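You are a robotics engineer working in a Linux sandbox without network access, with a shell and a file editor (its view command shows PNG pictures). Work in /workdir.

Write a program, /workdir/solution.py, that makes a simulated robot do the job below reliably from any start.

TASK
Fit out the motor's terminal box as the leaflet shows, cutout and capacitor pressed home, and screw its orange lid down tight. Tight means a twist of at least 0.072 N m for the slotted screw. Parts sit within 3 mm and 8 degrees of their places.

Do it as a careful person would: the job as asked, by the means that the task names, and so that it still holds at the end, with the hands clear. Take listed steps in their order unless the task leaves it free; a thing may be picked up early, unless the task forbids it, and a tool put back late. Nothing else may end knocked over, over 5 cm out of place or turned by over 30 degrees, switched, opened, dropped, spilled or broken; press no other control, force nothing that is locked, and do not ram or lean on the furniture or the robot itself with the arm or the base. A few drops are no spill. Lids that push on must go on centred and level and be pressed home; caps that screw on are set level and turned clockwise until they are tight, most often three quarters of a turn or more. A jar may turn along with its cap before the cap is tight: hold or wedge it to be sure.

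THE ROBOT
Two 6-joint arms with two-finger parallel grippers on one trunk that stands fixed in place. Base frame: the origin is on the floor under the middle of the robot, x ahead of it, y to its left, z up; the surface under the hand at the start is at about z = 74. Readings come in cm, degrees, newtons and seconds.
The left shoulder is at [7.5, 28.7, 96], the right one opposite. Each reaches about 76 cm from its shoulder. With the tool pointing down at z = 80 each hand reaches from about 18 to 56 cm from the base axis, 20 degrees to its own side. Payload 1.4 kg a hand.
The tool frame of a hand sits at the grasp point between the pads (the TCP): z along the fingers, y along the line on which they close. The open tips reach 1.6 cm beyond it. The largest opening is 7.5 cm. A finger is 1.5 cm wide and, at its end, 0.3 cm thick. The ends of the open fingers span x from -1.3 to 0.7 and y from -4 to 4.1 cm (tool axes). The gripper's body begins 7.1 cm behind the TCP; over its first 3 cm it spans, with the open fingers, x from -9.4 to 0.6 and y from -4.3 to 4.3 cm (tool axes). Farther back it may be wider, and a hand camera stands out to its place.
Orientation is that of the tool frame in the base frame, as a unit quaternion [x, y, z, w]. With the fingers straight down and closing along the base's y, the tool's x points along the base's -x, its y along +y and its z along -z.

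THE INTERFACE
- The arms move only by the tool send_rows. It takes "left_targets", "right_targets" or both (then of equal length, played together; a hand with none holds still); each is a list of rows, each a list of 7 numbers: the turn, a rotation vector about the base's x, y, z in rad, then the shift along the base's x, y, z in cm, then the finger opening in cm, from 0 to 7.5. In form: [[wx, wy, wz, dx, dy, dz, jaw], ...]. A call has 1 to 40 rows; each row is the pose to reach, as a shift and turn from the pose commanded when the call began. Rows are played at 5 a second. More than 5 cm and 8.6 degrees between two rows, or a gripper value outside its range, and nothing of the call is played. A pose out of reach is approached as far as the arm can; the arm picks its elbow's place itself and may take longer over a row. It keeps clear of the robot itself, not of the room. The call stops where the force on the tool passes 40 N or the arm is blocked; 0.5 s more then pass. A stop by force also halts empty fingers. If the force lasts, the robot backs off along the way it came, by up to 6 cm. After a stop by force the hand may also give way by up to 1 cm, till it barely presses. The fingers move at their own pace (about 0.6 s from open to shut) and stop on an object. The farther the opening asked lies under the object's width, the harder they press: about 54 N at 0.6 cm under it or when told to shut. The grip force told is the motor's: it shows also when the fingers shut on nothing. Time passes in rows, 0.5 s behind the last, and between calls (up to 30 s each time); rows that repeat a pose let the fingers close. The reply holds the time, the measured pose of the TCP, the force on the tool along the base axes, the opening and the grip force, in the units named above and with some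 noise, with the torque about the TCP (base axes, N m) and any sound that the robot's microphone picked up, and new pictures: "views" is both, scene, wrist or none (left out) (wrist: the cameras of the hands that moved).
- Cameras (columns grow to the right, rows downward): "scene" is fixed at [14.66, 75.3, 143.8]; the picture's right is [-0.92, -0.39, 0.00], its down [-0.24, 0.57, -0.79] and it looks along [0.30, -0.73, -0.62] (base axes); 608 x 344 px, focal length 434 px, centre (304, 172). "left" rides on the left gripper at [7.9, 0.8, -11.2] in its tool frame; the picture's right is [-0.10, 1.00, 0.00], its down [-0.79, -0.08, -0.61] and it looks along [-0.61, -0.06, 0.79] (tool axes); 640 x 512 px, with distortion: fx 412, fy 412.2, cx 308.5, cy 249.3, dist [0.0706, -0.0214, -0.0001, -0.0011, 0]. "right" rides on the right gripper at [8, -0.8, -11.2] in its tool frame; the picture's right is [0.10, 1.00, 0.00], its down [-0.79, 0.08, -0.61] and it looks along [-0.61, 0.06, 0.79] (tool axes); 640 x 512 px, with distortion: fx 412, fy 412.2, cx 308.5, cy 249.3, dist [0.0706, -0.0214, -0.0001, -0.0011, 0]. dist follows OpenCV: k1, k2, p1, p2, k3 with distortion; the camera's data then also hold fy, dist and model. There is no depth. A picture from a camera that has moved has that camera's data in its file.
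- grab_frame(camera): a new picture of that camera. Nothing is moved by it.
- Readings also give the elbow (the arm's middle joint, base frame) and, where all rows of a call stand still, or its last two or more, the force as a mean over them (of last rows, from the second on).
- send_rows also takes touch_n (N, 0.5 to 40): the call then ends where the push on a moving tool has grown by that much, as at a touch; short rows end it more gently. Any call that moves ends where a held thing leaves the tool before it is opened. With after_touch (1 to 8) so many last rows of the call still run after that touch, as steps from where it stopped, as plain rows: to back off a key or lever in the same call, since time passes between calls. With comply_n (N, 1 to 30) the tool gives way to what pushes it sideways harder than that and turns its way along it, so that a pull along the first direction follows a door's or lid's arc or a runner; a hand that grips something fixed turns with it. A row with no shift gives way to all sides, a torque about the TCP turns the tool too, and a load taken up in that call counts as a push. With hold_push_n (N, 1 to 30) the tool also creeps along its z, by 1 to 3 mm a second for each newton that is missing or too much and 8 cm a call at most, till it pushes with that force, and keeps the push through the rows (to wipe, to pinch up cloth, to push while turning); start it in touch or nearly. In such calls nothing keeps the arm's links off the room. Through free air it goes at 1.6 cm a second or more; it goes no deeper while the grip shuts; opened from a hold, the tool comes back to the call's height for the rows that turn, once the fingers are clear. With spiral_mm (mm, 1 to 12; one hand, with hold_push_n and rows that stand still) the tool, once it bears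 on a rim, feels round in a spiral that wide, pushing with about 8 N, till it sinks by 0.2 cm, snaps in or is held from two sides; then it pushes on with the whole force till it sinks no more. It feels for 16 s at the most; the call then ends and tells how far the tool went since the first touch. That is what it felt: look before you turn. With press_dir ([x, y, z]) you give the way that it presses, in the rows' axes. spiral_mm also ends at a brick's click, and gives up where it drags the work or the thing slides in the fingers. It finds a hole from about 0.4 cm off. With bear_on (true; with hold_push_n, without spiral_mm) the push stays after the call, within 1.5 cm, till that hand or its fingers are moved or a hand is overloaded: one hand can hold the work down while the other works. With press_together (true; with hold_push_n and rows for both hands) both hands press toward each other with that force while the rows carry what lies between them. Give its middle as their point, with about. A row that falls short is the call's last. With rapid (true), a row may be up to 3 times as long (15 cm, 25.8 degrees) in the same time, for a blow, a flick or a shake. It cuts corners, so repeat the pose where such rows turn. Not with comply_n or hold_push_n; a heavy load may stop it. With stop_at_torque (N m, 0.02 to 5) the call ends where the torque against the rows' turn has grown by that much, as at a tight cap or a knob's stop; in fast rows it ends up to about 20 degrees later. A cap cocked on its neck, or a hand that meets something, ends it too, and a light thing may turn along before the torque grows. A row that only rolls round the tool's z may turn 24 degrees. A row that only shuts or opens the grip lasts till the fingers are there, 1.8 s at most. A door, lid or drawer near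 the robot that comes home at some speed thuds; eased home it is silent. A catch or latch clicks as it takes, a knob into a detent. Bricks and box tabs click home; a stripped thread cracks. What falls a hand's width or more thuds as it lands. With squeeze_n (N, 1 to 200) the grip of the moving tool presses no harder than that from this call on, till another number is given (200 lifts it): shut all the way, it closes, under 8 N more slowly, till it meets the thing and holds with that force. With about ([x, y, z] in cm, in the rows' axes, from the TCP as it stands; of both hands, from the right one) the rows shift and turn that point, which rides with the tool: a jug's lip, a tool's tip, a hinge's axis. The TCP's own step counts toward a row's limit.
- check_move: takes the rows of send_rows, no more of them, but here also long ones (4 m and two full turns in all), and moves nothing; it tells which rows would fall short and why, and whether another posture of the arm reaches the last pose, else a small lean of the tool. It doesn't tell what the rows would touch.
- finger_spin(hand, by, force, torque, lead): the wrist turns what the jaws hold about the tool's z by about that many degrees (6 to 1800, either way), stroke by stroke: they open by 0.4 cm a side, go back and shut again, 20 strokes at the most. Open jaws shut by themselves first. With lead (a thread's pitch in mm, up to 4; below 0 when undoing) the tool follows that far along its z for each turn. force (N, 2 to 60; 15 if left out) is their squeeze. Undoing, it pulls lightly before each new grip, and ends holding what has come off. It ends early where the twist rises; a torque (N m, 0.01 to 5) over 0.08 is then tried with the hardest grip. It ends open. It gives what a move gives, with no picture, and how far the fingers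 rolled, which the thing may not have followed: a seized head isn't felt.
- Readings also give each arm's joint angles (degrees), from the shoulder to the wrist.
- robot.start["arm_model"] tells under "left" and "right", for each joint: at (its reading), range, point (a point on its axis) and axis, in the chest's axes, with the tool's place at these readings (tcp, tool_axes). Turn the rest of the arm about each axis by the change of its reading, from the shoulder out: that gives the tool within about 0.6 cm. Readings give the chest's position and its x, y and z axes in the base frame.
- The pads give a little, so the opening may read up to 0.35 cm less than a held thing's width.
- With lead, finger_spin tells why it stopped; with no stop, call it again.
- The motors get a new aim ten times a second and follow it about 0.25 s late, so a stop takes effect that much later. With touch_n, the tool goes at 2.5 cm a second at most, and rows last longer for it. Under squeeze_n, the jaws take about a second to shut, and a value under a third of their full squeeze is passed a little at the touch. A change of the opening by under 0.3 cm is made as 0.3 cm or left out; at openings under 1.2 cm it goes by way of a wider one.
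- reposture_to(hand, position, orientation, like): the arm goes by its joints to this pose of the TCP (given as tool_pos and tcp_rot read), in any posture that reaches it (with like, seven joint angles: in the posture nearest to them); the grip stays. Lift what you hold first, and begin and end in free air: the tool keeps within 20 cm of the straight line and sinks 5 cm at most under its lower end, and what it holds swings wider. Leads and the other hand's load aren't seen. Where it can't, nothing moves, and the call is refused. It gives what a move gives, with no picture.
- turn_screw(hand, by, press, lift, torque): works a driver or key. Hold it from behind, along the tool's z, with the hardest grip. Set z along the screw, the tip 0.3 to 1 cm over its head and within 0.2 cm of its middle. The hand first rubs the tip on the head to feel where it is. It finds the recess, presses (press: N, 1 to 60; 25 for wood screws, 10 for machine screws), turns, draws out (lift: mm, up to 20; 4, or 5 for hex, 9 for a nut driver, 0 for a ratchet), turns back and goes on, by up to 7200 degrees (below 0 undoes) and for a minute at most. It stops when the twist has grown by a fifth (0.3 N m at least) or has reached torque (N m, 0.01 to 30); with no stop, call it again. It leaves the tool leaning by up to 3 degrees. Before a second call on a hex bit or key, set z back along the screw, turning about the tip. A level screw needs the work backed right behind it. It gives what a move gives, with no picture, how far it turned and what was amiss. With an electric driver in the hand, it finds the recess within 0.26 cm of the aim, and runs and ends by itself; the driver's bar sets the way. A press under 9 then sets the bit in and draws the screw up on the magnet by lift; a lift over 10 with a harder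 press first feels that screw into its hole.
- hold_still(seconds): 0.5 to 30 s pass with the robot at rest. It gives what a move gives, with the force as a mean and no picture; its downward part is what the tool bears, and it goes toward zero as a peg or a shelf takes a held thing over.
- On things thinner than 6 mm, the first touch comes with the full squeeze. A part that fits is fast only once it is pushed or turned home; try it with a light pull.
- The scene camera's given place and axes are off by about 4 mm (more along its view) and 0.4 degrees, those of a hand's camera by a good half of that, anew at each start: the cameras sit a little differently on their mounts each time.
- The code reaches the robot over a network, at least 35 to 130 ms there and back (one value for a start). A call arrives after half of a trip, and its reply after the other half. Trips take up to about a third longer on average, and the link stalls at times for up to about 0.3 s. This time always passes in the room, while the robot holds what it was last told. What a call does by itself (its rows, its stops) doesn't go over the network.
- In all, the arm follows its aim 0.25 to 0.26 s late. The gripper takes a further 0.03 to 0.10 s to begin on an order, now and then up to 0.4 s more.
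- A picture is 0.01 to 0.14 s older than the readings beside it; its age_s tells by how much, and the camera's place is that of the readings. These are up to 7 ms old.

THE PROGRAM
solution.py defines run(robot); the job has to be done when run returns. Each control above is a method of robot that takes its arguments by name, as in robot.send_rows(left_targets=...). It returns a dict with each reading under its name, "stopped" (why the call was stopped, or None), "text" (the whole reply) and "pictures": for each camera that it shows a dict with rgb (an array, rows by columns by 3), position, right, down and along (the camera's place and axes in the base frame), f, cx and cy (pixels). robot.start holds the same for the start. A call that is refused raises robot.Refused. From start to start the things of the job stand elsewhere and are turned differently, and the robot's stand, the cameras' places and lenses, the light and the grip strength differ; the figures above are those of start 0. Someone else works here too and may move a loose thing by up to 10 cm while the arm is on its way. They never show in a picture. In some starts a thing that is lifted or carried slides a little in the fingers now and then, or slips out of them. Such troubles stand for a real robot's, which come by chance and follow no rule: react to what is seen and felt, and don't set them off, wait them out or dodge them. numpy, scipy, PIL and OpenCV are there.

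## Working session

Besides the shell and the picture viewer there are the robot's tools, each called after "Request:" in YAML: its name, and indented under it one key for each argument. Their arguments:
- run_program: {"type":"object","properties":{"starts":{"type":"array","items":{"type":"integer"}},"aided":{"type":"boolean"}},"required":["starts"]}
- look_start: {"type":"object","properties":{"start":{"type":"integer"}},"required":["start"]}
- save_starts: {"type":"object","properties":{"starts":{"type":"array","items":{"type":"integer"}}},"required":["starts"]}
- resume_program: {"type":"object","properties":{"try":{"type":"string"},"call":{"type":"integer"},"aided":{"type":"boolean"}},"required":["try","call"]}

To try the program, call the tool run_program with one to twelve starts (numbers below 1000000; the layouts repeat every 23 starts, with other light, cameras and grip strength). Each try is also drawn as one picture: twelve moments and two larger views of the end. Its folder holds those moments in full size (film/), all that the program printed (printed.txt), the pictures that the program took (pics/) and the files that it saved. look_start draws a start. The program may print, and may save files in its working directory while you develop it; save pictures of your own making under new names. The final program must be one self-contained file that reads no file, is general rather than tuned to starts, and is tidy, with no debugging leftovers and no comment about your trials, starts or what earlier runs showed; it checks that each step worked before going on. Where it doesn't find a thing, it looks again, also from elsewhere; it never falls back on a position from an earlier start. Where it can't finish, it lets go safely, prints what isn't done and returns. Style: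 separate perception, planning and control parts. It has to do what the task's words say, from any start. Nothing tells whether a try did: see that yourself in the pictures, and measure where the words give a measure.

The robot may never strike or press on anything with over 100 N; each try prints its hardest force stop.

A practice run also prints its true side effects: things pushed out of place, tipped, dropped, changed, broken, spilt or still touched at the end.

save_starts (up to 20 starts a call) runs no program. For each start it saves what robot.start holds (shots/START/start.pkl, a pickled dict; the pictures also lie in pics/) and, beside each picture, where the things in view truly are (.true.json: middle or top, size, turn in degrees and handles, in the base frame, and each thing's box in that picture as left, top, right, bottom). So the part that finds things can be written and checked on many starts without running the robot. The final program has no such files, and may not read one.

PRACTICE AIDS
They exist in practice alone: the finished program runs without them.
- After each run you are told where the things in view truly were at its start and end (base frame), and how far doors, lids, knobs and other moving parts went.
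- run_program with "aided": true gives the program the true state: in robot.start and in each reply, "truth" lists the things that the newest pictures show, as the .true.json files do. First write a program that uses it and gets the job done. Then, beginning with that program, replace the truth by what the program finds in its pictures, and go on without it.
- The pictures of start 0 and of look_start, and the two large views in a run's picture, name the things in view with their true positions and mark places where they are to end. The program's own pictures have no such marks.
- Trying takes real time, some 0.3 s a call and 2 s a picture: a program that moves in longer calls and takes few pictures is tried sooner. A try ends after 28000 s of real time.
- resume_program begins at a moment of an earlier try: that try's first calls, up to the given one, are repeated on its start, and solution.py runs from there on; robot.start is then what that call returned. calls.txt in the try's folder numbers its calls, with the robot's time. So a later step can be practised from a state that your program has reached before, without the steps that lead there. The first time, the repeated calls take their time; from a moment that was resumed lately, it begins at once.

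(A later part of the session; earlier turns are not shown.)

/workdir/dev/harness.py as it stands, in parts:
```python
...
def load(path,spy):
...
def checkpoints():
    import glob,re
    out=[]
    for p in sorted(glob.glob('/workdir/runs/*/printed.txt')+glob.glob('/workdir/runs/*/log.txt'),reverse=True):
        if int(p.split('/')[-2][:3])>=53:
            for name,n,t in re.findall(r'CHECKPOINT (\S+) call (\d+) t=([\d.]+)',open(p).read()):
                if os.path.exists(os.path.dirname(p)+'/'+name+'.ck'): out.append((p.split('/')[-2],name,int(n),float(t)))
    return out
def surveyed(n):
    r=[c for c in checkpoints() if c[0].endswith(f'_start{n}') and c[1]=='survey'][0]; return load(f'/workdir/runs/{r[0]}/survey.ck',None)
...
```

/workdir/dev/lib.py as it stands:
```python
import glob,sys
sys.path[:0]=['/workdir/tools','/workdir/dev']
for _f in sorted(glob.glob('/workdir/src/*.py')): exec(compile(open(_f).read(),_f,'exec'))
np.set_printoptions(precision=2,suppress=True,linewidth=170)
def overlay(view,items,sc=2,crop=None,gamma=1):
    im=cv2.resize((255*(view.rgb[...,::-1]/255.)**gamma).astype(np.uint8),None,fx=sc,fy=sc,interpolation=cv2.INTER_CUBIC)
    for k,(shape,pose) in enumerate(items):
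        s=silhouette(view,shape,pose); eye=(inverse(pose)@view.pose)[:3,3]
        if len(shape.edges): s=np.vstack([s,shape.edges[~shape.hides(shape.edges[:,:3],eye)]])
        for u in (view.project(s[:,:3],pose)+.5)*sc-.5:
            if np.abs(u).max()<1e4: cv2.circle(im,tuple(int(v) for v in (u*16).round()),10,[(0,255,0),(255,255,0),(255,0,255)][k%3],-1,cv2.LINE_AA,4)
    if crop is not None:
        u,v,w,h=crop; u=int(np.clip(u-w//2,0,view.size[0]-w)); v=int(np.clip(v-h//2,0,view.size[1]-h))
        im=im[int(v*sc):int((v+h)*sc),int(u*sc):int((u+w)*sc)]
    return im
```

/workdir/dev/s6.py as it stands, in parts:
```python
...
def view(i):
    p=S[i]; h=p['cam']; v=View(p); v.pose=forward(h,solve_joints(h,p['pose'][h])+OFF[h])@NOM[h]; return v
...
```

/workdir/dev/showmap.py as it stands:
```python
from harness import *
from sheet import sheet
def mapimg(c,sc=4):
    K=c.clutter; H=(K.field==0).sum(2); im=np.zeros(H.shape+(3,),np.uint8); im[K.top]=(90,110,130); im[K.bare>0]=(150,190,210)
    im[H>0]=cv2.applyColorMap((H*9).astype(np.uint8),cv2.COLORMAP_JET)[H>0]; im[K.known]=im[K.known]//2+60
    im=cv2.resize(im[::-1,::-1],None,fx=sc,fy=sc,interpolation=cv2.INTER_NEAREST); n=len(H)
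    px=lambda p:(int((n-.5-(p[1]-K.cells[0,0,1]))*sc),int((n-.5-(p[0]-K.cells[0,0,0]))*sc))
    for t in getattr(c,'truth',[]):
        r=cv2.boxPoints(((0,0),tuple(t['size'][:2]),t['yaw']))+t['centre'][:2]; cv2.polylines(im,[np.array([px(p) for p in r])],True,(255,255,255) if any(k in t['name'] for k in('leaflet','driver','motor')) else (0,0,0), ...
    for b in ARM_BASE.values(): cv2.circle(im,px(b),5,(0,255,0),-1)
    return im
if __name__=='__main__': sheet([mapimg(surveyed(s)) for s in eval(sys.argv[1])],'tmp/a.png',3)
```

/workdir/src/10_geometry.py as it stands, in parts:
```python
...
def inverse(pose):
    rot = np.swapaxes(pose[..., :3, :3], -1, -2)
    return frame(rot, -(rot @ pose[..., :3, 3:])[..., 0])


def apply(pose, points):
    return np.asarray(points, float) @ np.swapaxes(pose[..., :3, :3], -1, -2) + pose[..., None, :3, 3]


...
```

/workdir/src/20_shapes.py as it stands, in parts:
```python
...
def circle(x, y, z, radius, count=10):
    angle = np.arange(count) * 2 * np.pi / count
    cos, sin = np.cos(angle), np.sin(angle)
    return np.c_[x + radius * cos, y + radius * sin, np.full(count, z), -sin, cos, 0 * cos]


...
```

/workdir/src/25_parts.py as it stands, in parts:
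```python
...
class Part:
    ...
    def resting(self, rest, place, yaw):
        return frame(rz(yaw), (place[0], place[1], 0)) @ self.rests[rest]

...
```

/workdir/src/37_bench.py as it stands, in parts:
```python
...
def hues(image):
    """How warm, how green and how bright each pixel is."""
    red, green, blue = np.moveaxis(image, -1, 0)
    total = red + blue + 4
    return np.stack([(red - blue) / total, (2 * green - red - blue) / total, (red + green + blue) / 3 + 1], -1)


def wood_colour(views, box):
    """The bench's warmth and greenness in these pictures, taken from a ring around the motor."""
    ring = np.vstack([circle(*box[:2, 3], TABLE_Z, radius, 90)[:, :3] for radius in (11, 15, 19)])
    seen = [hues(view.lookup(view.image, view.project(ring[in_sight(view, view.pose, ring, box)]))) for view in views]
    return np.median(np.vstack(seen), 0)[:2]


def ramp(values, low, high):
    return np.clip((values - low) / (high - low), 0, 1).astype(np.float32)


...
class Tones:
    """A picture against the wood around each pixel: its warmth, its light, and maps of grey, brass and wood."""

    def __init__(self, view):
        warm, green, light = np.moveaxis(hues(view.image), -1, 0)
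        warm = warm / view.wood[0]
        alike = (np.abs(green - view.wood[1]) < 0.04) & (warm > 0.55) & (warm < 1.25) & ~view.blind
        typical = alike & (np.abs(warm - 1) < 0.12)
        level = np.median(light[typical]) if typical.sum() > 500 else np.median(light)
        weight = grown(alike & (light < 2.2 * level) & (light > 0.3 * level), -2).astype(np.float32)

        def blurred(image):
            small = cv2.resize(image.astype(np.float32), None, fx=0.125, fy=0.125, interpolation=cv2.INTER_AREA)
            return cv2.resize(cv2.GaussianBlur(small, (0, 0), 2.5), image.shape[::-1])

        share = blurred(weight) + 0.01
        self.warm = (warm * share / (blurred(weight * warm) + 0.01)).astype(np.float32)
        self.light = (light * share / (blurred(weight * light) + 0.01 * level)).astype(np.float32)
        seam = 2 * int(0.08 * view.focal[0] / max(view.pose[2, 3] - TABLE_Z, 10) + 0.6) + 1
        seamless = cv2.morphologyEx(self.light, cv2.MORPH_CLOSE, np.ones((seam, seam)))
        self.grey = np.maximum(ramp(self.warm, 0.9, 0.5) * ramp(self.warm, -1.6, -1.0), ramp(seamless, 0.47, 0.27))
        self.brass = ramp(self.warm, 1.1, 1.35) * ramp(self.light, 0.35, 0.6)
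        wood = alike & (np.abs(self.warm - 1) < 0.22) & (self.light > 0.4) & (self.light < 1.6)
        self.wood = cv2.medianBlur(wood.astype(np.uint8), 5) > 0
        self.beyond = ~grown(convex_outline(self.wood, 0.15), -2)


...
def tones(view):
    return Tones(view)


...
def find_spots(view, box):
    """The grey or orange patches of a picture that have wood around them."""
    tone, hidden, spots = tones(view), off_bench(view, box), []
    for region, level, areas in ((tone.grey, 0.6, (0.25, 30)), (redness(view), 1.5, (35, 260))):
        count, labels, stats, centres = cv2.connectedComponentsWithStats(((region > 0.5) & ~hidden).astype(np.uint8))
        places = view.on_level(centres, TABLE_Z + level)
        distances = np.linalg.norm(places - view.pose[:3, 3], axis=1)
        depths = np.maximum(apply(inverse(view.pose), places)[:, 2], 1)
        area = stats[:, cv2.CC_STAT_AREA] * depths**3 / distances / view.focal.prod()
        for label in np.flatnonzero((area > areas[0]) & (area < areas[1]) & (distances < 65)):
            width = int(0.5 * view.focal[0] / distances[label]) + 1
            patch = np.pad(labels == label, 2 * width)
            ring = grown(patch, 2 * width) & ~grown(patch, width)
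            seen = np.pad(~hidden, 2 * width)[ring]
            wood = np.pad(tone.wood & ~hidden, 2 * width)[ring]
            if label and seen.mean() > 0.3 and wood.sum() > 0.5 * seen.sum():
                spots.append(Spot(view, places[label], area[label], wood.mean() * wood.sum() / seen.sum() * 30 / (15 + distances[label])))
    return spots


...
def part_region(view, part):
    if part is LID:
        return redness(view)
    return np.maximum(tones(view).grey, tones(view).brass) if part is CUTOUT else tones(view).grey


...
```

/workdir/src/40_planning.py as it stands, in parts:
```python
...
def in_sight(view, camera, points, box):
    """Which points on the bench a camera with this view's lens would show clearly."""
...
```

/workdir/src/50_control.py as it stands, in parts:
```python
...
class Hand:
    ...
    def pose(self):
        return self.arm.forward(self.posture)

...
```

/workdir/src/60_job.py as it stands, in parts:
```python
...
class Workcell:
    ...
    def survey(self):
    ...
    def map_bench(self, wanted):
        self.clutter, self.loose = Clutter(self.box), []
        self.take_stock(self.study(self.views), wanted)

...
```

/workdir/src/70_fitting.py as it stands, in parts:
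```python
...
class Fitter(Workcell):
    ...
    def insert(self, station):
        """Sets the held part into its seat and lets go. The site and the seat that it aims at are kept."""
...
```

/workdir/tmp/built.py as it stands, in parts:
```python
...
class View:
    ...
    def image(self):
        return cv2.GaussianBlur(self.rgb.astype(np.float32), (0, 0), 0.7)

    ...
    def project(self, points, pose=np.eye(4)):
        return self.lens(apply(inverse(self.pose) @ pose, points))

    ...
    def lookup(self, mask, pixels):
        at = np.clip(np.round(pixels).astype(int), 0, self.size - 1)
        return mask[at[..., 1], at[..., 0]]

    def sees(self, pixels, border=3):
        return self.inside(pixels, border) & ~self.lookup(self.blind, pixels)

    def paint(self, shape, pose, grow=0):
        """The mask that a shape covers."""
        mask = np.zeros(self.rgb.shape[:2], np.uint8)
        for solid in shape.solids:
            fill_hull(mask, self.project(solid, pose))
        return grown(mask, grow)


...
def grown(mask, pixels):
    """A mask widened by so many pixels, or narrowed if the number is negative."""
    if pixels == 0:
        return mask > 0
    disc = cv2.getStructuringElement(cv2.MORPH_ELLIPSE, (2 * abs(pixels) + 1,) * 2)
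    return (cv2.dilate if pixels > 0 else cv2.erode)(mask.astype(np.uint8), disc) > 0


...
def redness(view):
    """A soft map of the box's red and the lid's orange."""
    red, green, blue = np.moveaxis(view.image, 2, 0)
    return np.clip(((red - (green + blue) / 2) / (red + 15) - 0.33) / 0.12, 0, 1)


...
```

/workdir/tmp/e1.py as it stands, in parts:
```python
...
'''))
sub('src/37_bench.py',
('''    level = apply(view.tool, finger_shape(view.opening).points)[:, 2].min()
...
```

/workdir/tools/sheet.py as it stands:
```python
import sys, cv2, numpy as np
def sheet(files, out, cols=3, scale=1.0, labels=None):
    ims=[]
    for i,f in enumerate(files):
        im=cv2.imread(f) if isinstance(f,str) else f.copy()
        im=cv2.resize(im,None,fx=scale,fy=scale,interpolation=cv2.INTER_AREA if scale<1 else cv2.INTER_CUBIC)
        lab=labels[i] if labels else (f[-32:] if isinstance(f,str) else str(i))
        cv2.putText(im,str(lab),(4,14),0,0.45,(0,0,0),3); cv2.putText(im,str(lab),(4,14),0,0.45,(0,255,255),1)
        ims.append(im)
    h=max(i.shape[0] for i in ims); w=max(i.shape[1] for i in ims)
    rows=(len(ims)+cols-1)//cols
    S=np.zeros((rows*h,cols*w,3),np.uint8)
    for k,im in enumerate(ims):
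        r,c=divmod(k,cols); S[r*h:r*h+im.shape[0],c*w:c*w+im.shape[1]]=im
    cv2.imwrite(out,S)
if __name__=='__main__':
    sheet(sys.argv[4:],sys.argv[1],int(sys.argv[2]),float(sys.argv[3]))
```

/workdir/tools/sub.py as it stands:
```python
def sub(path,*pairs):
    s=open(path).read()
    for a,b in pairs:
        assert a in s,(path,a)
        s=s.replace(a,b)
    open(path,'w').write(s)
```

View /workdir/tmp/a.png

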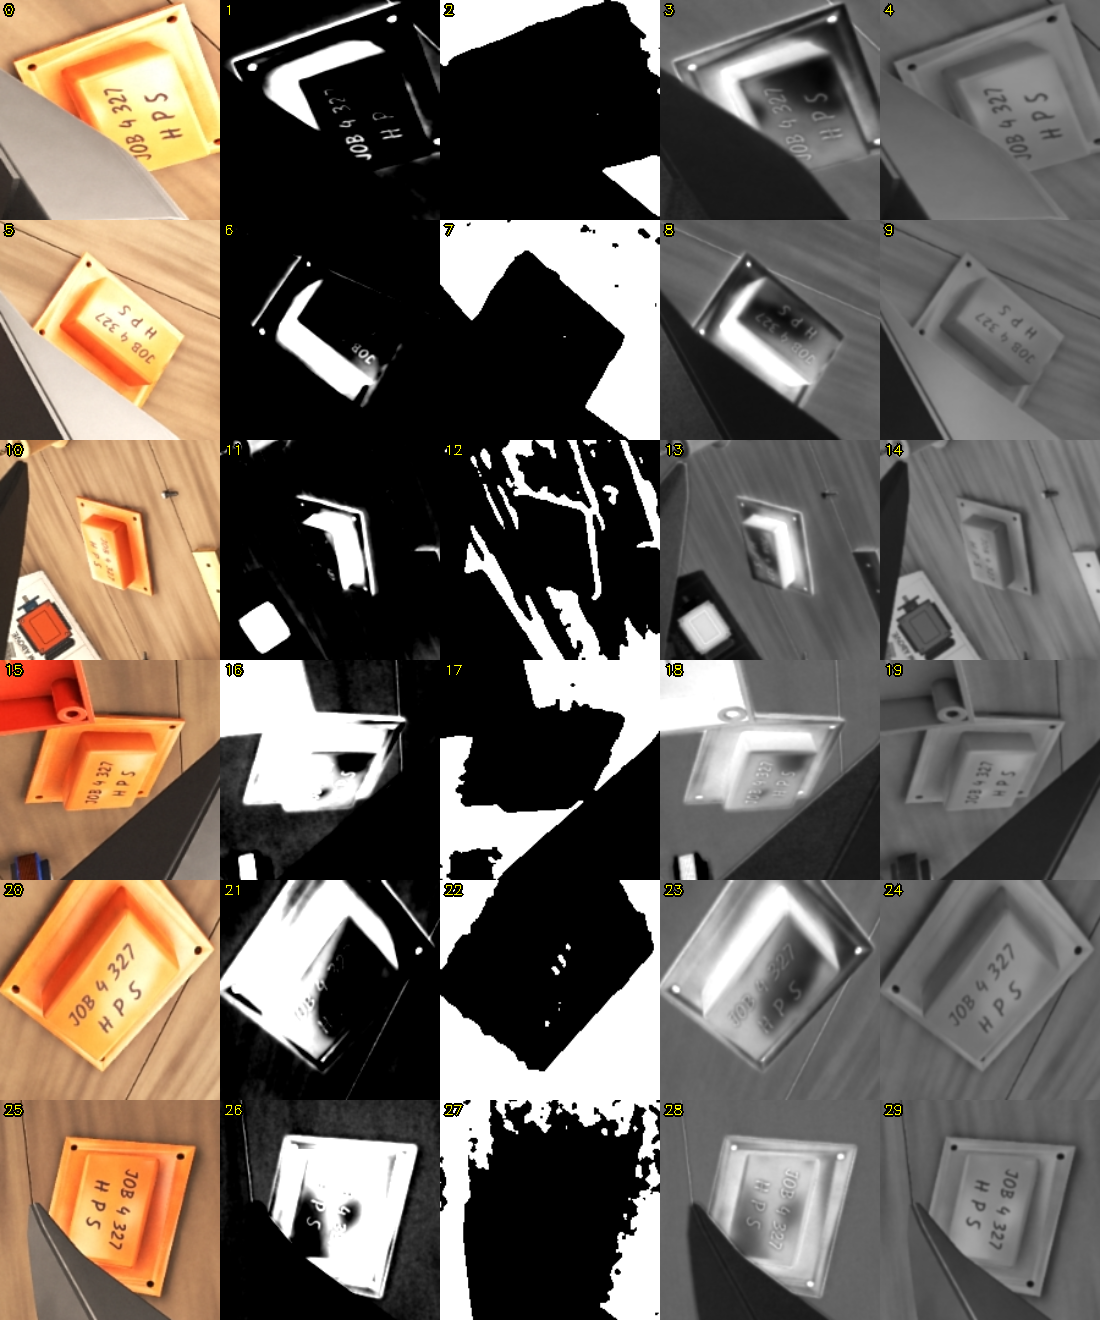

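```bash
cd /workdir; cat > dev/t21.py <<'E'
from harness import *
seen=set(); out=[]
for r,name,n,t in checkpoints():
    if name!='survey': continue
    s=int(r.split('start')[1])
    if s in seen: continue
    seen.add(s)
    try: c=load(f'/workdir/runs/{r}/survey.ck',None)
    except Exception as e: print(s,'err',e); continue
    lids=[t.pose for t in c.loose if t.part is LID]
    if s==94: lids=[LID.resting(0,np.array([52.4,33.7,0]),105)]
    ring = np.vstack([circle(*c.box[:2, 3], TABLE_Z, radius, 90)[:, :3] for radius in (11, 15, 19)])
    sh=[];clip=[];wd=[]
    for v in c.views:
        px=v.lookup(v.image, v.project(ring[in_sight(v, v.pose, ring, c.box)]))
        if len(px)>30:
            clip.append(np.mean(px[:,0]>245)); wd.append(np.mean(v.lookup(tones(v).wood,v.project(ring[in_sight(v, v.pose, ring, c.box)]))))
        if lids and apply(inverse(v.pose),lids[0][None,:3,3])[0,2]>10:
            m=v.paint(LID.shape,lids[0],-3)&~v.blind&~v.paint(MOTOR,c.box,4)
            if m.sum()>2000: sh.append(redness(v)[m].mean())
    print(s,r[:3],'lid',np.round(np.percentile(sh,[0,50,100]),2) if sh else None,'clip',np.round(np.percentile(clip,[50,100]),2),'wood',np.round(np.percentile(wd,[0,50]),2),[np.round(h.wood,2) for h in c.hands.values()],flush=True)
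E
cd dev; time python t21.py
```

```text
99 074 lid [0.92 0.98 1.  ] clip [0.   0.08] wood [0.8 0.9] [array([ 0.26, -0.02], dtype=float32), array([0.23, 0.  ], dtype=float32)]
98 074 lid [0.79 0.95 1.  ] clip [0.01 0.3 ] wood [0.51 0.95] [array([ 0.27, -0.04], dtype=float32), array([ 0.29, -0.06], dtype=float32)]
97 074 lid [0.89 0.99 1.  ] clip [0.   0.02] wood [0.89 0.95] [array([ 0.26, -0.04], dtype=float32), array([ 0.27, -0.05], dtype=float32)]
96 074 lid [0.97 0.99 1.  ] clip [0.   0.05] wood [0.81 0.91] [array([ 0.22, -0.03], dtype=float32), array([ 0.22, -0.03], dtype=float32)]
95 074 lid [0.97 0.99 1.  ] clip [0. 0.] wood [0.79 0.92] [array([ 0.23, -0.04], dtype=float32), array([0.22, 0.01], dtype=float32)]
94 074 lid [0.22 0.53 0.8 ] clip [0.02 0.07] wood [0.7  0.95] [array([ 0.29, -0.01], dtype=float32), array([ 0.31, -0.05], dtype=float32)]
93 074 lid [0.73 0.86 0.98] clip [0.   0.06] wood [0.81 0.9 ] [array([ 0.3 , -0.03], dtype=float32), array([ 0.27, -0.01], dtype=float32)]
92 074 lid [0.75 0.92 0.97] clip [0.   0.06] wood [0.86 0.96] [array([ 0.22, -0.02], dtype=float32), array([ 0.23, -0.01], dtype=float32)]
114 074 lid [0.99 1.   1.  ] clip [0. 0.] wood [0.58 0.82] [array([ 0.21, -0.01], dtype=float32), array([ 0.2 , -0.01], dtype=float32)]
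111 074 lid [0.92 0.98 1.  ] clip [0.   0.08] wood [0.74 0.89] [array([ 0.21, -0.01], dtype=float32), array([ 0.29, -0.05], dtype=float32)]
103 074 lid [0.89 0.97 1.  ] clip [0.   0.03] wood [0.81 0.94] [array([ 0.26, -0.03], dtype=float32), array([ 0.28, -0.04], dtype=float32)]
101 074 lid [0.93 0.99 1.  ] clip [0. 0.] wood [0.89 0.96] [array([ 0.25, -0.05], dtype=float32), array([ 0.21, -0.03], dtype=float32)]
91 070 lid [0.96 0.98 1.  ] clip [0. 0.] wood [0.76 0.9 ] [array([ 0.16, -0.  ], dtype=float32), array([ 0.23, -0.03], dtype=float32)]
88 070 lid [0.95 1.   1.  ] clip [0. 0.] wood [0.7  0.89] [array([ 0.24, -0.04], dtype=float32), array([ 0.26, -0.03], dtype=float32)]
87 070 lid [0.82 0.99 1.  ] clip [0. 0.] wood [0.79 0.91] [array([ 0.27, -0.06], dtype=float32), array([ 0.24, -0.04], dtype=float32)]
83 070 lid [0.85 0.99 1.  ] clip [0.   0.02] wood [0.8  0.95] [array([ 0.25, -0.04], dtype=float32), array([ 0.22, -0.02], dtype=float32)]
82 070 lid [0.98 0.99 1.  ] clip [0.   0.03] wood [0.79 0.94] [array([ 0.27, -0.04], dtype=float32), array([ 0.26, -0.03], dtype=float32)]
80 070 lid [0.96 0.99 1.  ] clip [0.   0.02] wood [0.73 0.96] [array([ 0.23, -0.01], dtype=float32), array([ 0.24, -0.01], dtype=float32)]
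77 070 lid [0.98 1.   1.  ] clip [0. 0.] wood [0.85 0.96] [array([ 0.22, -0.03], dtype=float32), array([ 0.21, -0.02], dtype=float32)]
75 070 lid [0.96 0.99 1.  ] clip [0.   0.05] wood [0.56 0.94] [array([ 0.27, -0.04], dtype=float32), array([ 0.28, -0.04], dtype=float32)]
74 070 lid [0.88 0.98 1.  ] clip [0. 0.] wood [0.89 0.93] [array([ 0.16, -0.02], dtype=float32), array([ 0.18, -0.04], dtype=float32)]
71 070 lid [0.99 1.   1.  ] clip [0. 0.] wood [0.87 0.94] [array([ 0.19, -0.04], dtype=float32), array([ 0.17, -0.02], dtype=float32)]
69 070 lid [0.96 0.99 1.  ] clip [0.   0.03] wood [0.89 0.96] [array([ 0.25, -0.02], dtype=float32), array([ 0.23, -0.01], dtype=float32)]
100 070 lid [0.9  0.96 1.  ] clip [0.   0.05] wood [0.86 0.98] [array([ 0.21, -0.02], dtype=float32), array([ 0.23, -0.02], dtype=float32)]
68 069 lid [0.84 0.99 1.  ] clip [0.   0.07] wood [0.73 0.94] [array([ 0.27, -0.02], dtype=float32), array([ 0.27, -0.02], dtype=float32)]
67 067 lid [0.67 0.94 1.  ] clip [0.02 0.09] wood [0.79 0.93] [array([0.26, 0.  ], dtype=float32), array([ 0.29, -0.01], dtype=float32)]
66 067 lid [0.94 0.99 1.  ] clip [0.   0.01] wood [0.89 0.94] [array([ 0.2 , -0.05], dtype=float32), array([ 0.21, -0.03], dtype=float32)]
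65 067 lid [0.77 0.92 1.  ] clip [0.   0.01] wood [0.7  0.93] [array([ 0.25, -0.05], dtype=float32), array([ 0.25, -0.04], dtype=float32)]
64 067 lid [0.87 0.93 1.  ] clip [0.   0.02] wood [0.79 0.92] [array([ 0.24, -0.02], dtype=float32), array([ 0.28, -0.04], dtype=float32)]
63 067 lid [0.72 0.98 1.  ] clip [0.   0.05] wood [0.9  0.98] [array([ 0.21, -0.02], dtype=float32), array([ 0.2, -0. ], dtype=float32)]
61 067 lid [0.89 0.95 1.  ] clip [0.   0.01] wood [0.76 0.9 ] [array([ 0.27, -0.03], dtype=float32), array([ 0.29, -0.04], dtype=float32)]
60 067 lid [0.86 0.92 1.  ] clip [0.   0.02] wood [0.88 0.95] [array([ 0.21, -0.03], dtype=float32), array([ 0.23, -0.02], dtype=float32)]
59 067 lid [0.92 1.   1.  ] clip [0.   0.06] wood [0.81 0.92] [array([ 0.26, -0.03], dtype=float32), array([ 0.22, -0.02], dtype=float32)]
57 067 lid [0.97 1.   1.  ] clip [0.   0.02] wood [0.74 0.95] [array([ 0.28, -0.01], dtype=float32), array([ 0.31, -0.04], dtype=float32)]
56 067 lid [0.65 0.83 1.  ] clip [0.   0.04] wood [0.87 0.92] [array([ 0.22, -0.03], dtype=float32), array([ 0.25, -0.03], dtype=float32)]
54 067 lid [0.97 0.99 1.  ] clip [0. 0.] wood [0.84 0.97] [array([ 0.2 , -0.05], dtype=float32), array([ 0.2 , -0.04], dtype=float32)]
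48 067 lid [0.99 0.99 1.  ] clip [0.   0.03] wood [0.9  0.97] [array([ 0.25, -0.05], dtype=float32), array([ 0.23, -0.04], dtype=float32)]
62 066 lid [0.73 0.8  0.87] clip [0.   0.03] wood [0.92 0.97] [array([ 0.27, -0.06], dtype=float32), array([ 0.28, -0.06], dtype=float32)]
58 066 lid [0.75 0.96 1.  ] clip [0.   0.02] wood [0.72 0.9 ] [array([ 0.22, -0.01], dtype=float32), array([0.13, 0.02], dtype=float32)]
52 066 lid [0.89 0.99 1.  ] clip [0.   0.19] wood [0.51 0.94] [array([ 0.24, -0.04], dtype=float32), array([ 0.25, -0.05], dtype=float32)]
50 066 lid [0.86 0.95 1.  ] clip [0.   0.04] wood [0.85 0.9 ] [array([ 0.29, -0.04], dtype=float32), array([ 0.28, -0.05], dtype=float32)]
46 066 lid [0.95 0.97 1.  ] clip [0.   0.01] wood [0.84 0.96] [array([ 0.27, -0.02], dtype=float32), array([ 0.23, -0.01], dtype=float32)]
40 066 lid [0.98 1.   1.  ] clip [0. 0.] wood [0.9  0.98] [array([ 0.25, -0.03], dtype=float32), array([ 0.22, -0.02], dtype=float32)]
55 065 lid [0.82 0.99 1.  ] clip [0.   0.02] wood [0.88 0.99] [array([ 0.27, -0.02], dtype=float32), array([ 0.22, -0.02], dtype=float32)]
53 065 lid [0.86 0.91 0.99] clip [0.   0.02] wood [0.81 0.91] [array([ 0.23, -0.02], dtype=float32), array([ 0.21, -0.01], dtype=float32)]
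51 065 lid [0.49 0.81 1.  ] clip [0. 0.] wood [0.85 0.93] [array([ 0.22, -0.04], dtype=float32), array([ 0.21, -0.04], dtype=float32)]
49 065 lid [0.82 0.87 0.94] clip [0.   0.04] wood [0.79 0.91] [array([ 0.23, -0.04], dtype=float32), array([ 0.2 , -0.04], dtype=float32)]
47 065 lid [0.93 0.99 1.  ] clip [0.   0.03] wood [0.87 0.95] [array([ 0.27, -0.04], dtype=float32), array([ 0.24, -0.03], dtype=float32)]
45 065 lid [0.55 0.81 0.97] clip [0.   0.12] wood [0.6 0.9] [array([ 0.28, -0.02], dtype=float32), array([ 0.29, -0.03], dtype=float32)]
37 065 lid [0.88 0.99 1.  ] clip [0. 0.] wood [0.85 0.94] [array([ 0.23, -0.04], dtype=float32), array([ 0.21, -0.02], dtype=float32)]
30 065 lid [0.99 1.   1.  ] clip [0.   0.01] wood [0.78 0.93] [array([ 0.21, -0.02], dtype=float32), array([ 0.22, -0.02], dtype=float32)]
44 064 lid [0.78 0.93 0.97] clip [0.   0.07] wood [0.77 0.94] [array([ 0.28, -0.05], dtype=float32), array([ 0.25, -0.06], dtype=float32)]
43 064 lid [0.98 1.   1.  ] clip [0.   0.01] wood [0.84 0.95] [array([ 0.24, -0.03], dtype=float32), array([ 0.27, -0.05], dtype=float32)]
41 064 lid [0.85 0.9  1.  ] clip [0.   0.02] wood [0.76 0.89] [array([ 0.21, -0.02], dtype=float32), array([ 0.22, -0.02], dtype=float32)]
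38 064 lid [0.97 0.99 1.  ] clip [0. 0.] wood [0.77 0.9 ] [array([0.22, 0.  ], dtype=float32), array([ 0.2 , -0.03], dtype=float32)]
34 064 lid [0.85 0.93 1.  ] clip [0.   0.04] wood [0.81 0.94] [array([ 0.25, -0.03], dtype=float32), array([ 0.25, -0.02], dtype=float32)]
31 064 lid [0.95 0.99 1.  ] clip [0. 0.] wood [0.83 0.98] [array([ 0.19, -0.03], dtype=float32), array([ 0.2 , -0.04], dtype=float32)]
24 064 lid [0.92 0.99 1.  ] clip [0.   0.05] wood [0.79 0.94] [array([ 0.34, -0.06], dtype=float32), array([ 0.29, -0.06], dtype=float32)]
42 063 lid [0.8  0.96 1.  ] clip [0.   0.08] wood [0.75 0.93] [array([ 0.25, -0.04], dtype=float32), array([ 0.25, -0.04], dtype=float32)]
39 063 lid [0.88 0.95 1.  ] clip [0. 0.] wood [0.88 0.94] [array([ 0.27, -0.05], dtype=float32), array([ 0.21, -0.03], dtype=float32)]
36 063 lid [0.58 0.81 0.96] clip [0. 0.] wood [0.79 0.91] [array([0.16, 0.01], dtype=float32), array([ 0.16, -0.02], dtype=float32)]
35 063 lid [0.98 0.99 1.  ] clip [0.   0.01] wood [0.51 0.9 ] [array([ 0.24, -0.05], dtype=float32), array([ 0.21, -0.04], dtype=float32)]
33 063 lid [0.95 1.   1.  ] clip [0.   0.12] wood [0.84 0.91] [array([ 0.24, -0.05], dtype=float32), array([ 0.27, -0.06], dtype=float32)]
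32 063 lid [0.65 0.91 1.  ] clip [0. 0.] wood [0.92 0.96] [array([ 0.22, -0.04], dtype=float32), array([ 0.23, -0.05], dtype=float32)]
29 063 lid [0.97 0.99 1.  ] clip [0.   0.01] wood [0.55 0.95] [array([ 0.27, -0.03], dtype=float32), array([ 0.28, -0.03], dtype=float32)]
28 063 lid [0.88 0.98 1.  ] clip [0.   0.03] wood [0.86 0.93] [array([ 0.26, -0.03], dtype=float32), array([ 0.21, -0.  ], dtype=float32)]
27 063 lid [0.76 0.97 1.  ] clip [0.   0.04] wood [0.85 0.93] [array([ 0.28, -0.01], dtype=float32), array([ 0.27, -0.02], dtype=float32)]
26 063 lid [0.77 0.84 0.9 ] clip [0.   0.04] wood [0.83 0.89] [array([ 0.14, -0.01], dtype=float32), array([ 0.21, -0.05], dtype=float32)]
25 063 lid [0.93 0.96 1.  ] clip [0. 0.] wood [0.89 0.95] [array([ 0.18, -0.02], dtype=float32), array([ 0.22, -0.04], dtype=float32)]
23 063 lid [0.88 0.95 1.  ] clip [0.   0.01] wood [0.69 0.95] [array([0.17, 0.01], dtype=float32), array([0.18, 0.  ], dtype=float32)]
16 060 lid [0.55 0.92 1.  ] clip [0.   0.03] wood [0.91 0.94] [array([ 0.28, -0.04], dtype=float32), array([ 0.24, -0.02], dtype=float32)]
13 060 lid [0.8  0.92 0.99] clip [0.   0.04] wood [0.81 0.94] [array([ 0.25, -0.06], dtype=float32), array([ 0.18, -0.03], dtype=float32)]
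10 060 lid [0.82 0.98 1.  ] clip [0.   0.04] wood [0.84 0.92] [array([ 0.24, -0.02], dtype=float32), array([ 0.26, -0.04], dtype=float32)]
1 060 lid [0.52 0.87 0.98] clip [0.01 0.1 ] wood [0.87 0.94] [array([ 0.19, -0.02], dtype=float32), array([ 0.2, -0. ], dtype=float32)]
22 055 lid [0.75 0.9  0.98] clip [0.   0.07] wood [0.64 0.92] [array([ 0.28, -0.04], dtype=float32), array([ 0.31, -0.06], dtype=float32)]
21 055 lid [0.94 0.97 0.99] clip [0.   0.05] wood [0.84 0.91] [array([ 0.27, -0.05], dtype=float32), array([ 0.27, -0.04], dtype=float32)]
20 055 lid [0.94 0.99 1.  ] clip [0.   0.01] wood [0.89 0.95] [array([ 0.24, -0.02], dtype=float32), array([ 0.25, -0.02], dtype=float32)]
19 055 lid [0.75 0.9  0.99] clip [0.   0.08] wood [0.73 0.92] [array([ 0.2 , -0.02], dtype=float32), array([ 0.19, -0.02], dtype=float32)]
18 055 lid [0.95 1.   1.  ] clip [0.   0.03] wood [0.75 0.92] [array([ 0.25, -0.04], dtype=float32), array([ 0.28, -0.05], dtype=float32)]
17 055 lid [0.81 0.98 0.99] clip [0. 0.] wood [0.86 0.99] [array([ 0.23, -0.03], dtype=float32), array([ 0.22, -0.03], dtype=float32)]
15 055 lid [0.97 0.99 1.  ] clip [0. 0.] wood [0.63 0.88] [array([ 0.12, -0.01], dtype=float32), array([ 0.19, -0.02], dtype=float32)]
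14 055 lid [1. 1. 1.] clip [0. 0.] wood [0.87 0.97] [array([ 0.21, -0.04], dtype=float32), array([ 0.21, -0.04], dtype=float32)]
7 054 lid [0.77 0.94 0.97] clip [0.   0.08] wood [0.81 0.9 ] [array([ 0.21, -0.04], dtype=float32), array([ 0.21, -0.05], dtype=float32)]
5 054 lid [0.89 0.99 1.  ] clip [0.   0.07] wood [0.85 0.95] [array([ 0.19, -0.  ], dtype=float32), array([ 0.24, -0.02], dtype=float32)]
3 054 lid [0.93 0.98 1.  ] clip [0.   0.08] wood [0.85 0.9 ] [array([ 0.22, -0.02], dtype=float32), array([ 0.24, -0.04], dtype=float32)]
2 054 lid [0.7  0.86 0.98] clip [0. 0.] wood [0.89 0.96] [array([0.2, 0. ], dtype=float32), array([0.18, 0.03], dtype=float32)]
12 054 lid [0.78 0.89 0.99] clip [0.02 0.08] wood [0.86 0.93] [array([ 0.26, -0.03], dtype=float32), array([ 0.29, -0.04], dtype=float32)]
11 054 lid [0.99 1.   1.  ] clip [0.   0.01] wood [0.59 0.94] [array([ 0.24, -0.02], dtype=float32), array([ 0.24, -0.02], dtype=float32)]
0 054 lid [0.77 0.94 0.99] clip [0.   0.04] wood [0.83 0.94] [array([ 0.21, -0.01], dtype=float32), array([ 0.2 , -0.01], dtype=float32)]
9 053 lid [0.96 1.   1.  ] clip [0. 0.] wood [0.93 0.97] [array([ 0.21, -0.06], dtype=float32), array([ 0.21, -0.06], dtype=float32)]
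8 053 lid [0.92 0.98 1.  ] clip [0. 0.] wood [0.88 0.96] [array([ 0.23, -0.06], dtype=float32), array([ 0.27, -0.06], dtype=float32)]
6 053 lid [0.98 0.99 1.  ] clip [0. 0.] wood [0.7  0.95] [array([ 0.21, -0.03], dtype=float32), array([ 0.24, -0.04], dtype=float32)]
4 053 lid [0.92 0.97 1.  ] clip [0.   0.03] wood [0.75 0.9 ] [array([ 0.26, -0.02], dtype=float32), array([ 0.27, -0.02], dtype=float32)]
real	1m9.239s
user	1m4.986s
sys	0m3.203s
```

```bash
cd /workdir; python - <<'E'
import sys; sys.path.insert(0,'tools')
from sub import sub
sub('src/37_bench.py',
('''"""A picture against the wood around each pixel: its warmth, its light, and maps of grey, brass and wood."""''',
 '''"""A picture against the wood around each pixel: its warmth, its light, and maps of grey, brass, orange and
    wood. In strong light the red is clipped and orange turns yellow."""'''),
('''        wood = alike & (np.abs(self.warm - 1)''',
'''        yellow = 1 - (view.image[..., 2] + 2) / (view.image[..., 1] + 2)
        yellow = yellow * share / (blurred(weight * yellow) + 0.01 * view.wood[0])
        self.orange = np.maximum(redness(view), ramp(view.image[..., 0], 240, 250) * ramp(yellow, 1.02, 1.2))
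        wood = alike & (np.abs(self.warm - 1)'''),
('(redness(view), 1.5, (35, 260))','(tone.orange, 1.5, (35, 260))'),
('''    if part is LID:
        return redness(view)''','''    if part is LID:
        return tones(view).orange'''))
E
cat > dev/t20.py <<'E'
from showmap import *
ims=[]
for s in (94,51,45):
    c=surveyed(s); p=np.array([52.4,33.7,75.5]) if s==94 else [t.pose[:3,3] for t in c.loose if t.part is LID][0]
    k=0
    for v in c.views:
        px=v.project(p[None])
        if v.sees(px)[0] and k<(6 if s==94 else 3):
            k+=1; t=tones(v)
            im=v.rgb[...,::-1]
            ims+=[cv2.resize(im,None,fx=.4,fy=.4),cv2.resize(np.dstack([t.wood*120,t.orange*255,redness(v)*255]).astype(np.uint8),None,fx=.4,fy=.4)]
    c.map_bench(list(PARTS)+[SCREW]*3)
    print([(t.part.name,np.round(t.pose[:2,3],1),round(t.score,2)) for t in c.loose if t.part is LID])
sheet(ims,'/workdir/tmp/a.png',6)
E
cd dev; python t20.py
```

```text
[('lid', array([52.7, 34.1]), np.float64(0.6))]
[('lid', array([ 45.2, -57.5]), np.float64(0.7))]
[('lid', array([ 28.1, -51. ]), np.float64(0.86))]
```

View /workdir/tmp/a.png

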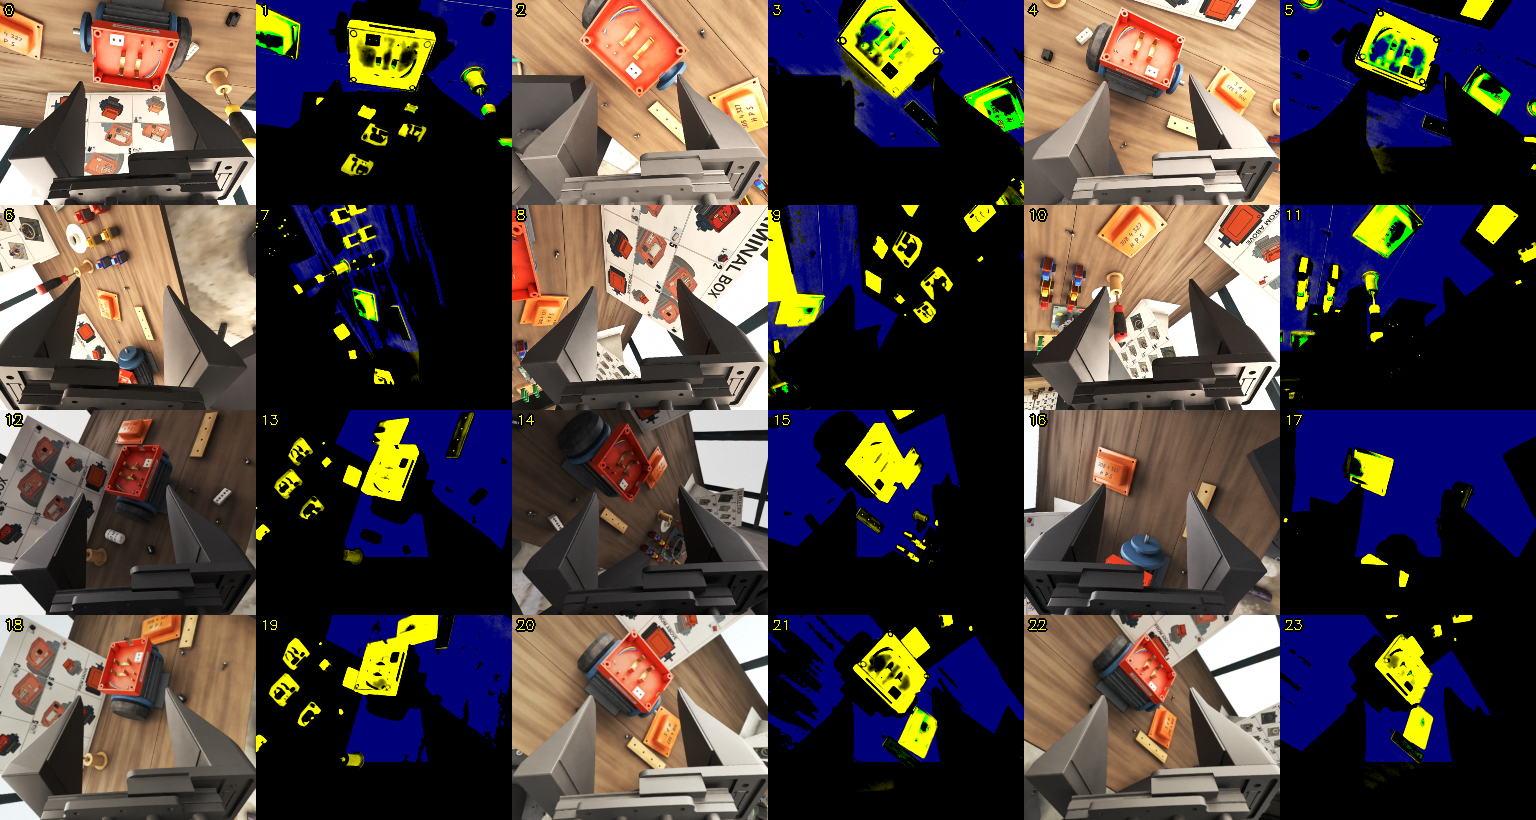

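```bash
cd /workdir; cat > dev/t20.py <<'E'
from showmap import *
for s in (94,98,52,35,29):
    c=surveyed(s); K=c.clutter if c.clutter else None
    pts=K.cells[K.bare&K.top]
    row=[]
    for v in c.views:
        ok=in_sight(v,v.pose,pts,c.box); px=v.project(pts[ok])
        if len(px)<100: continue
        h=hues(v.lookup(v.image,px)); m=np.median(h,0)
        row.append(f'{v.hand[0]} {m[0]/v.wood[0]:.2f} {m[1]-v.wood[1]:+.3f} L{m[2]:.0f} w{v.lookup(tones(v).wood,px).mean():.2f}')
    print(s,' | '.join(row))
E
cd dev; python t20.py
```

```text
94 l 0.94 +0.009 L154 w0.98 | l 0.99 +0.005 L158 w0.97 | l 0.97 +0.014 L166 w0.97 | l 0.94 +0.014 L160 w0.97 | l 0.95 +0.017 L176 w0.91 | r 1.01 +0.001 L114 w0.99 | r 1.04 -0.004 L104 w0.98 | r 1.00 -0.001 L123 w0.99 | r 0.97 +0.023 L149 w0.71 | r 0.94 +0.035 L166 w0.55 | r 0.89 +0.043 L164 w0.41 | r 0.96 +0.010 L132 w0.92 | l 0.91 +0.018 L175 w0.99 | l 0.99 -0.021 L115 w0.97 | l 1.01 -0.027 L128 w0.94 | l 1.03 -0.020 L128 w0.96 | l 1.01 -0.017 L137 w0.97 | l 0.94 +0.014 L164 w0.99 | l 0.96 +0.000 L155 w0.98 | l 1.03 -0.029 L127 w0.91 | l 0.91 -0.017 L120 w0.70 | l 0.96 +0.012 L167 w0.96 | l 0.88 +0.022 L180 w0.96 | l 0.87 +0.027 L166 w0.90
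98 l 0.98 +0.001 L98 w0.99 | l 0.99 +0.003 L122 w0.99 | l 0.90 +0.002 L85 w0.95 | l 1.01 +0.005 L112 w0.99 | l 1.00 +0.001 L112 w1.00 | r 0.95 +0.000 L93 w1.00 | r 0.99 +0.008 L89 w0.98 | r 0.94 -0.001 L85 w0.98 | r 1.00 +0.003 L102 w0.98 | r 1.01 -0.001 L95 w0.98 | r 1.04 +0.014 L117 w0.96 | r 1.01 +0.002 L114 w0.99 | r 0.96 +0.001 L105 w0.98 | r 0.82 +0.010 L51 w1.00 | r 0.94 +0.005 L99 w0.99 | l 0.93 +0.002 L76 w0.96 | l 0.76 +0.010 L57 w0.95 | l 0.83 +0.006 L58 w0.99 | l 0.85 +0.008 L79 w1.00 | l 0.85 +0.006 L87 w0.82 | l 1.04 +0.009 L123 w1.00 | l 1.01 +0.003 L116 w0.97 | l 1.01 -0.004 L97 w1.00 | l 1.04 +0.007 L128 w0.99
52 l 0.94 +0.002 L82 w1.00 | l 0.98 +0.001 L72 w1.00 | l 0.90 +0.005 L66 w0.94 | l 1.01 +0.000 L76 w0.99 | l 1.01 -0.001 L71 w1.00 | r 0.95 +0.003 L75 w0.99 | r 0.96 +0.003 L84 w1.00 | r 0.90 +0.005 L68 w0.97 | r 1.00 +0.001 L75 w0.99 | r 1.00 +0.001 L70 w0.97 | r 0.98 +0.002 L82 w0.98 | r 1.01 -0.000 L84 w1.00 | r 0.97 +0.000 L84 w0.99 | r 0.92 +0.006 L64 w1.00 | r 0.99 +0.001 L93 w1.00 | l 0.89 +0.002 L57 w0.97 | l 0.91 +0.003 L58 w0.99 | l 1.00 +0.001 L75 w1.00 | l 0.86 +0.011 L49 w0.92 | l 0.90 +0.004 L47 w1.00 | l 0.93 +0.002 L69 w1.00 | l 0.99 -0.001 L70 w0.99 | l 0.94 +0.001 L53 w1.00 | l 1.01 -0.000 L78 w0.99
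35 l 0.99 +0.002 L69 w1.00 | l 0.90 +0.001 L60 w0.93 | l 1.00 -0.002 L72 w1.00 | l 1.05 +0.000 L79 w1.00 | l 1.02 +0.001 L78 w1.00 | r 0.97 +0.001 L71 w0.99 | r 1.00 -0.003 L54 w1.00 | r 1.01 +0.002 L48 w1.00 | r 0.98 +0.001 L66 w0.99 | r 1.02 -0.001 L62 w0.99 | r 0.95 +0.000 L79 w1.00 | r 0.96 +0.001 L78 w1.00 | r 1.01 +0.003 L48 w0.98 | r 1.01 +0.012 L44 w1.00 | r 1.02 +0.005 L43 w1.00 | r 1.00 +0.004 L53 w0.95 | l 0.95 +0.002 L62 w0.99 | l 0.93 +0.001 L62 w0.98 | l 0.99 -0.001 L61 w1.00 | l 1.03 +0.000 L63 w0.99 | l 0.96 +0.003 L49 w0.97 | l 0.97 +0.005 L55 w0.91 | l 1.04 +0.000 L83 w1.00 | l 1.03 +0.002 L61 w0.99
29 l 0.98 +0.002 L79 w1.00 | l 1.00 -0.000 L81 w0.98 | l 0.96 +0.002 L64 w0.93 | l 1.01 -0.002 L81 w0.99 | l 1.04 -0.002 L78 w1.00 | r 0.97 +0.003 L81 w1.00 | r 0.98 -0.000 L72 w0.98 | r 1.05 -0.002 L95 w1.00 | r 0.99 +0.001 L77 w0.99 | r 0.89 +0.004 L65 w0.97 | r 0.76 +0.018 L59 w1.00 | r 0.88 +0.005 L56 w1.00 | r 0.82 +0.009 L59 w0.94 | r 0.96 +0.001 L72 w1.00 | r 0.98 -0.001 L79 w1.00 | r 1.04 -0.002 L92 w1.00 | r 1.06 -0.002 L98 w1.00 | r 1.05 -0.003 L99 w1.00 | l 1.03 -0.003 L65 w0.99 | l 0.89 +0.008 L54 w0.94 | l 0.98 +0.001 L76 w0.87 | l 0.95 +0.003 L51 w0.97 | l 1.02 -0.002 L64 w1.00
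```

```bash
cd /workdir; cat > dev/t20.py <<'E'
from showmap import *
bins=np.arange(60,261,20)
for s in (94,98,67,12,1,45,22,24,57,93):
    c=surveyed(s); K=c.clutter
    if K is None: continue
    pts=K.cells[grown(K.bare&K.top,-2)]
    for hn in HANDS:
        P=[]
        for v in c.views:
            if v.hand!=hn: continue
            ok=in_sight(v,v.pose,pts,c.box); px=v.project(pts[ok])
            if len(px): P.append(v.lookup(v.image,px))
        P=np.vstack(P); h=hues(P); k=np.digitize(P[:,0],bins)
        print(s,hn[0],' '.join(f'{bins[i-1]}:{np.median(h[k==i,0]):.2f}/{np.median(h[k==i,1]):+.3f}' for i in range(1,len(bins)) if (k==i).sum()>30))
E
cd dev; python t20.py
```

```text
94 l 100:0.28/-0.044 120:0.28/-0.043 140:0.29/-0.045 160:0.30/-0.039 180:0.29/-0.017 200:0.27/+0.000 220:0.25/+0.011 240:0.24/+0.020
94 r 80:0.32/-0.051 100:0.32/-0.054 120:0.33/-0.054 140:0.32/-0.052 160:0.31/-0.040 180:0.30/-0.024 200:0.29/-0.008 220:0.26/+0.004
98 l 60:0.22/-0.041 80:0.24/-0.041 100:0.25/-0.041 120:0.27/-0.046 140:0.28/-0.043 160:0.28/-0.032 180:0.27/-0.022
98 r 60:0.24/-0.045 80:0.24/-0.049 100:0.26/-0.052 120:0.28/-0.055 140:0.29/-0.052 160:0.29/-0.038 180:0.28/-0.024
67 l 100:0.25/-0.007 120:0.26/-0.009 140:0.25/-0.003 160:0.26/+0.010 180:0.25/+0.018 200:0.24/+0.027
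67 r 60:0.28/-0.018 80:0.29/-0.018 100:0.29/-0.021 120:0.30/-0.022 140:0.29/-0.009 160:0.28/+0.006 180:0.27/+0.017
12 l 80:0.25/-0.032 100:0.26/-0.031 120:0.26/-0.029 140:0.26/-0.017 160:0.26/-0.003 180:0.26/+0.008
12 r 60:0.25/-0.038 80:0.26/-0.038 100:0.27/-0.040 120:0.29/-0.042 140:0.29/-0.038 160:0.28/-0.023 180:0.27/-0.009
1 l 60:0.17/-0.020 80:0.18/-0.023 100:0.19/-0.024 120:0.20/-0.026 140:0.19/-0.015 160:0.18/-0.006 180:0.16/-0.004
1 r 80:0.20/-0.002 100:0.20/-0.004 120:0.21/-0.006 140:0.20/+0.003 160:0.19/+0.013 180:0.17/+0.013
45 l 80:0.28/-0.027 100:0.28/-0.028 120:0.29/-0.027 140:0.28/-0.012 160:0.27/+0.009 180:0.24/+0.028
45 r 60:0.24/-0.029 80:0.25/-0.030 100:0.26/-0.034 120:0.27/-0.034 140:0.29/-0.038 160:0.29/-0.024 180:0.29/-0.005 200:0.27/+0.004 220:0.25/+0.016
22 l 60:0.27/-0.037 80:0.28/-0.037 100:0.28/-0.039 120:0.29/-0.039 140:0.29/-0.037 160:0.28/-0.022
22 r 60:0.27/-0.049 80:0.28/-0.050 100:0.30/-0.054 120:0.30/-0.055 140:0.31/-0.051 160:0.32/-0.041
24 l 60:0.32/-0.059 80:0.33/-0.059 100:0.34/-0.062 120:0.34/-0.063 140:0.35/-0.063 160:0.36/-0.058
24 r 60:0.26/-0.050 80:0.27/-0.053 100:0.28/-0.056 120:0.30/-0.058 140:0.30/-0.057
57 l 60:0.27/-0.005 80:0.29/-0.009 100:0.29/-0.011 120:0.30/-0.011 140:0.30/-0.010
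57 r 60:0.27/-0.031 80:0.29/-0.036 100:0.31/-0.043 120:0.32/-0.045 140:0.33/-0.045
93 l 60:0.24/-0.023 80:0.26/-0.026 100:0.28/-0.030 120:0.30/-0.033 140:0.31/-0.033 160:0.30/-0.013 180:0.29/+0.004 200:0.29/+0.019
93 r 60:0.19/-0.001 80:0.23/-0.006 100:0.26/-0.013 120:0.27/-0.016 140:0.27/-0.002 160:0.27/+0.018 180:0.27/+0.022 200:0.26/+0.039
```

```bash
cd /workdir; python - <<'E'
import sys; sys.path.insert(0,'tools')
from sub import sub
sub('src/37_bench.py',
('''    """How warm, how green and how bright each pixel is."""
    red, green, blue = np.moveaxis(image, -1, 0)
    total = red + blue + 4
    return np.stack([(red - blue) / total, (2 * green - red - blue) / total, (red + green + blue) / 3 + 1], -1)''',
'''    """How warm, how green and how bright each pixel is. The cameras flatten a bright red, which is made up for."""
    red, green, blue = np.moveaxis(image, -1, 0)
    total = red + blue + 4
    greenness = (2 * green - red - blue) / total - 0.06 * ramp(red, 150, 240)
    return np.stack([(red - blue) / total, greenness, (red + green + blue) / 3 + 1], -1)'''),
('In strong light the red is clipped and orange turns yellow.','Orange may be paled by glare.'),
('''        yellow = 1 - (view.image[..., 2] + 2) / (view.image[..., 1] + 2)
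        yellow = yellow * share / (blurred(weight * yellow) + 0.01 * view.wood[0])
        self.orange = np.maximum(redness(view), ramp(view.image[..., 0], 240, 250) * ramp(yellow, 1.02, 1.2))
''','''        self.orange = np.maximum(redness(view), 0.8 * ramp(view.image[..., 0], 235, 250) * ramp(warm, 0.35, 0.55) * ~alike)
'''))
E
cat > dev/t20.py <<'E'
from showmap import *
ims=[]
for s in (94,51,45,36,1,16):
    c=surveyed(s); p=np.array([52.4,33.7,75.5]) if s==94 else [t.pose[:3,3] for t in c.loose if t.part is LID][0]
    for hand in c.hands.values(): hand.wood = wood_colour([view for view in c.views if view.hand == hand.name], c.box)
    for v in c.views: v.wood=c.hands[v.hand].wood
    k=0
    for v in c.views:
        px=v.project(p[None])
        if v.sees(px)[0] and k<(7 if s==94 else 1):
            k+=1; t=tones(v)
            im=v.rgb[...,::-1]
            ims+=[cv2.resize(im,None,fx=.4,fy=.4),cv2.resize(np.dstack([t.wood*120,t.orange*255,redness(v)*255]).astype(np.uint8),None,fx=.4,fy=.4)]
    c.map_bench(list(PARTS)+[SCREW]*3)
    print([(t.part.name,np.round(t.pose[:2,3],1),round(t.score,2)) for t in c.loose if t.part is LID])
sheet(ims,'/workdir/tmp/a.png',6)
E
cd dev; python t20.py
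```

```text
[('lid', array([52.9, 33.4]), np.float64(0.76))]
[('lid', array([ 45.2, -57.5]), np.float64(0.7))]
[('lid', array([ 28.1, -51. ]), np.float64(0.75))]
[('lid', array([ 53.8, -28.4]), np.float64(0.7))]
[('lid', array([ 55.7, -29. ]), np.float64(0.91))]
[('lid', array([ 32.1, -55.7]), np.float64(0.62))]
```

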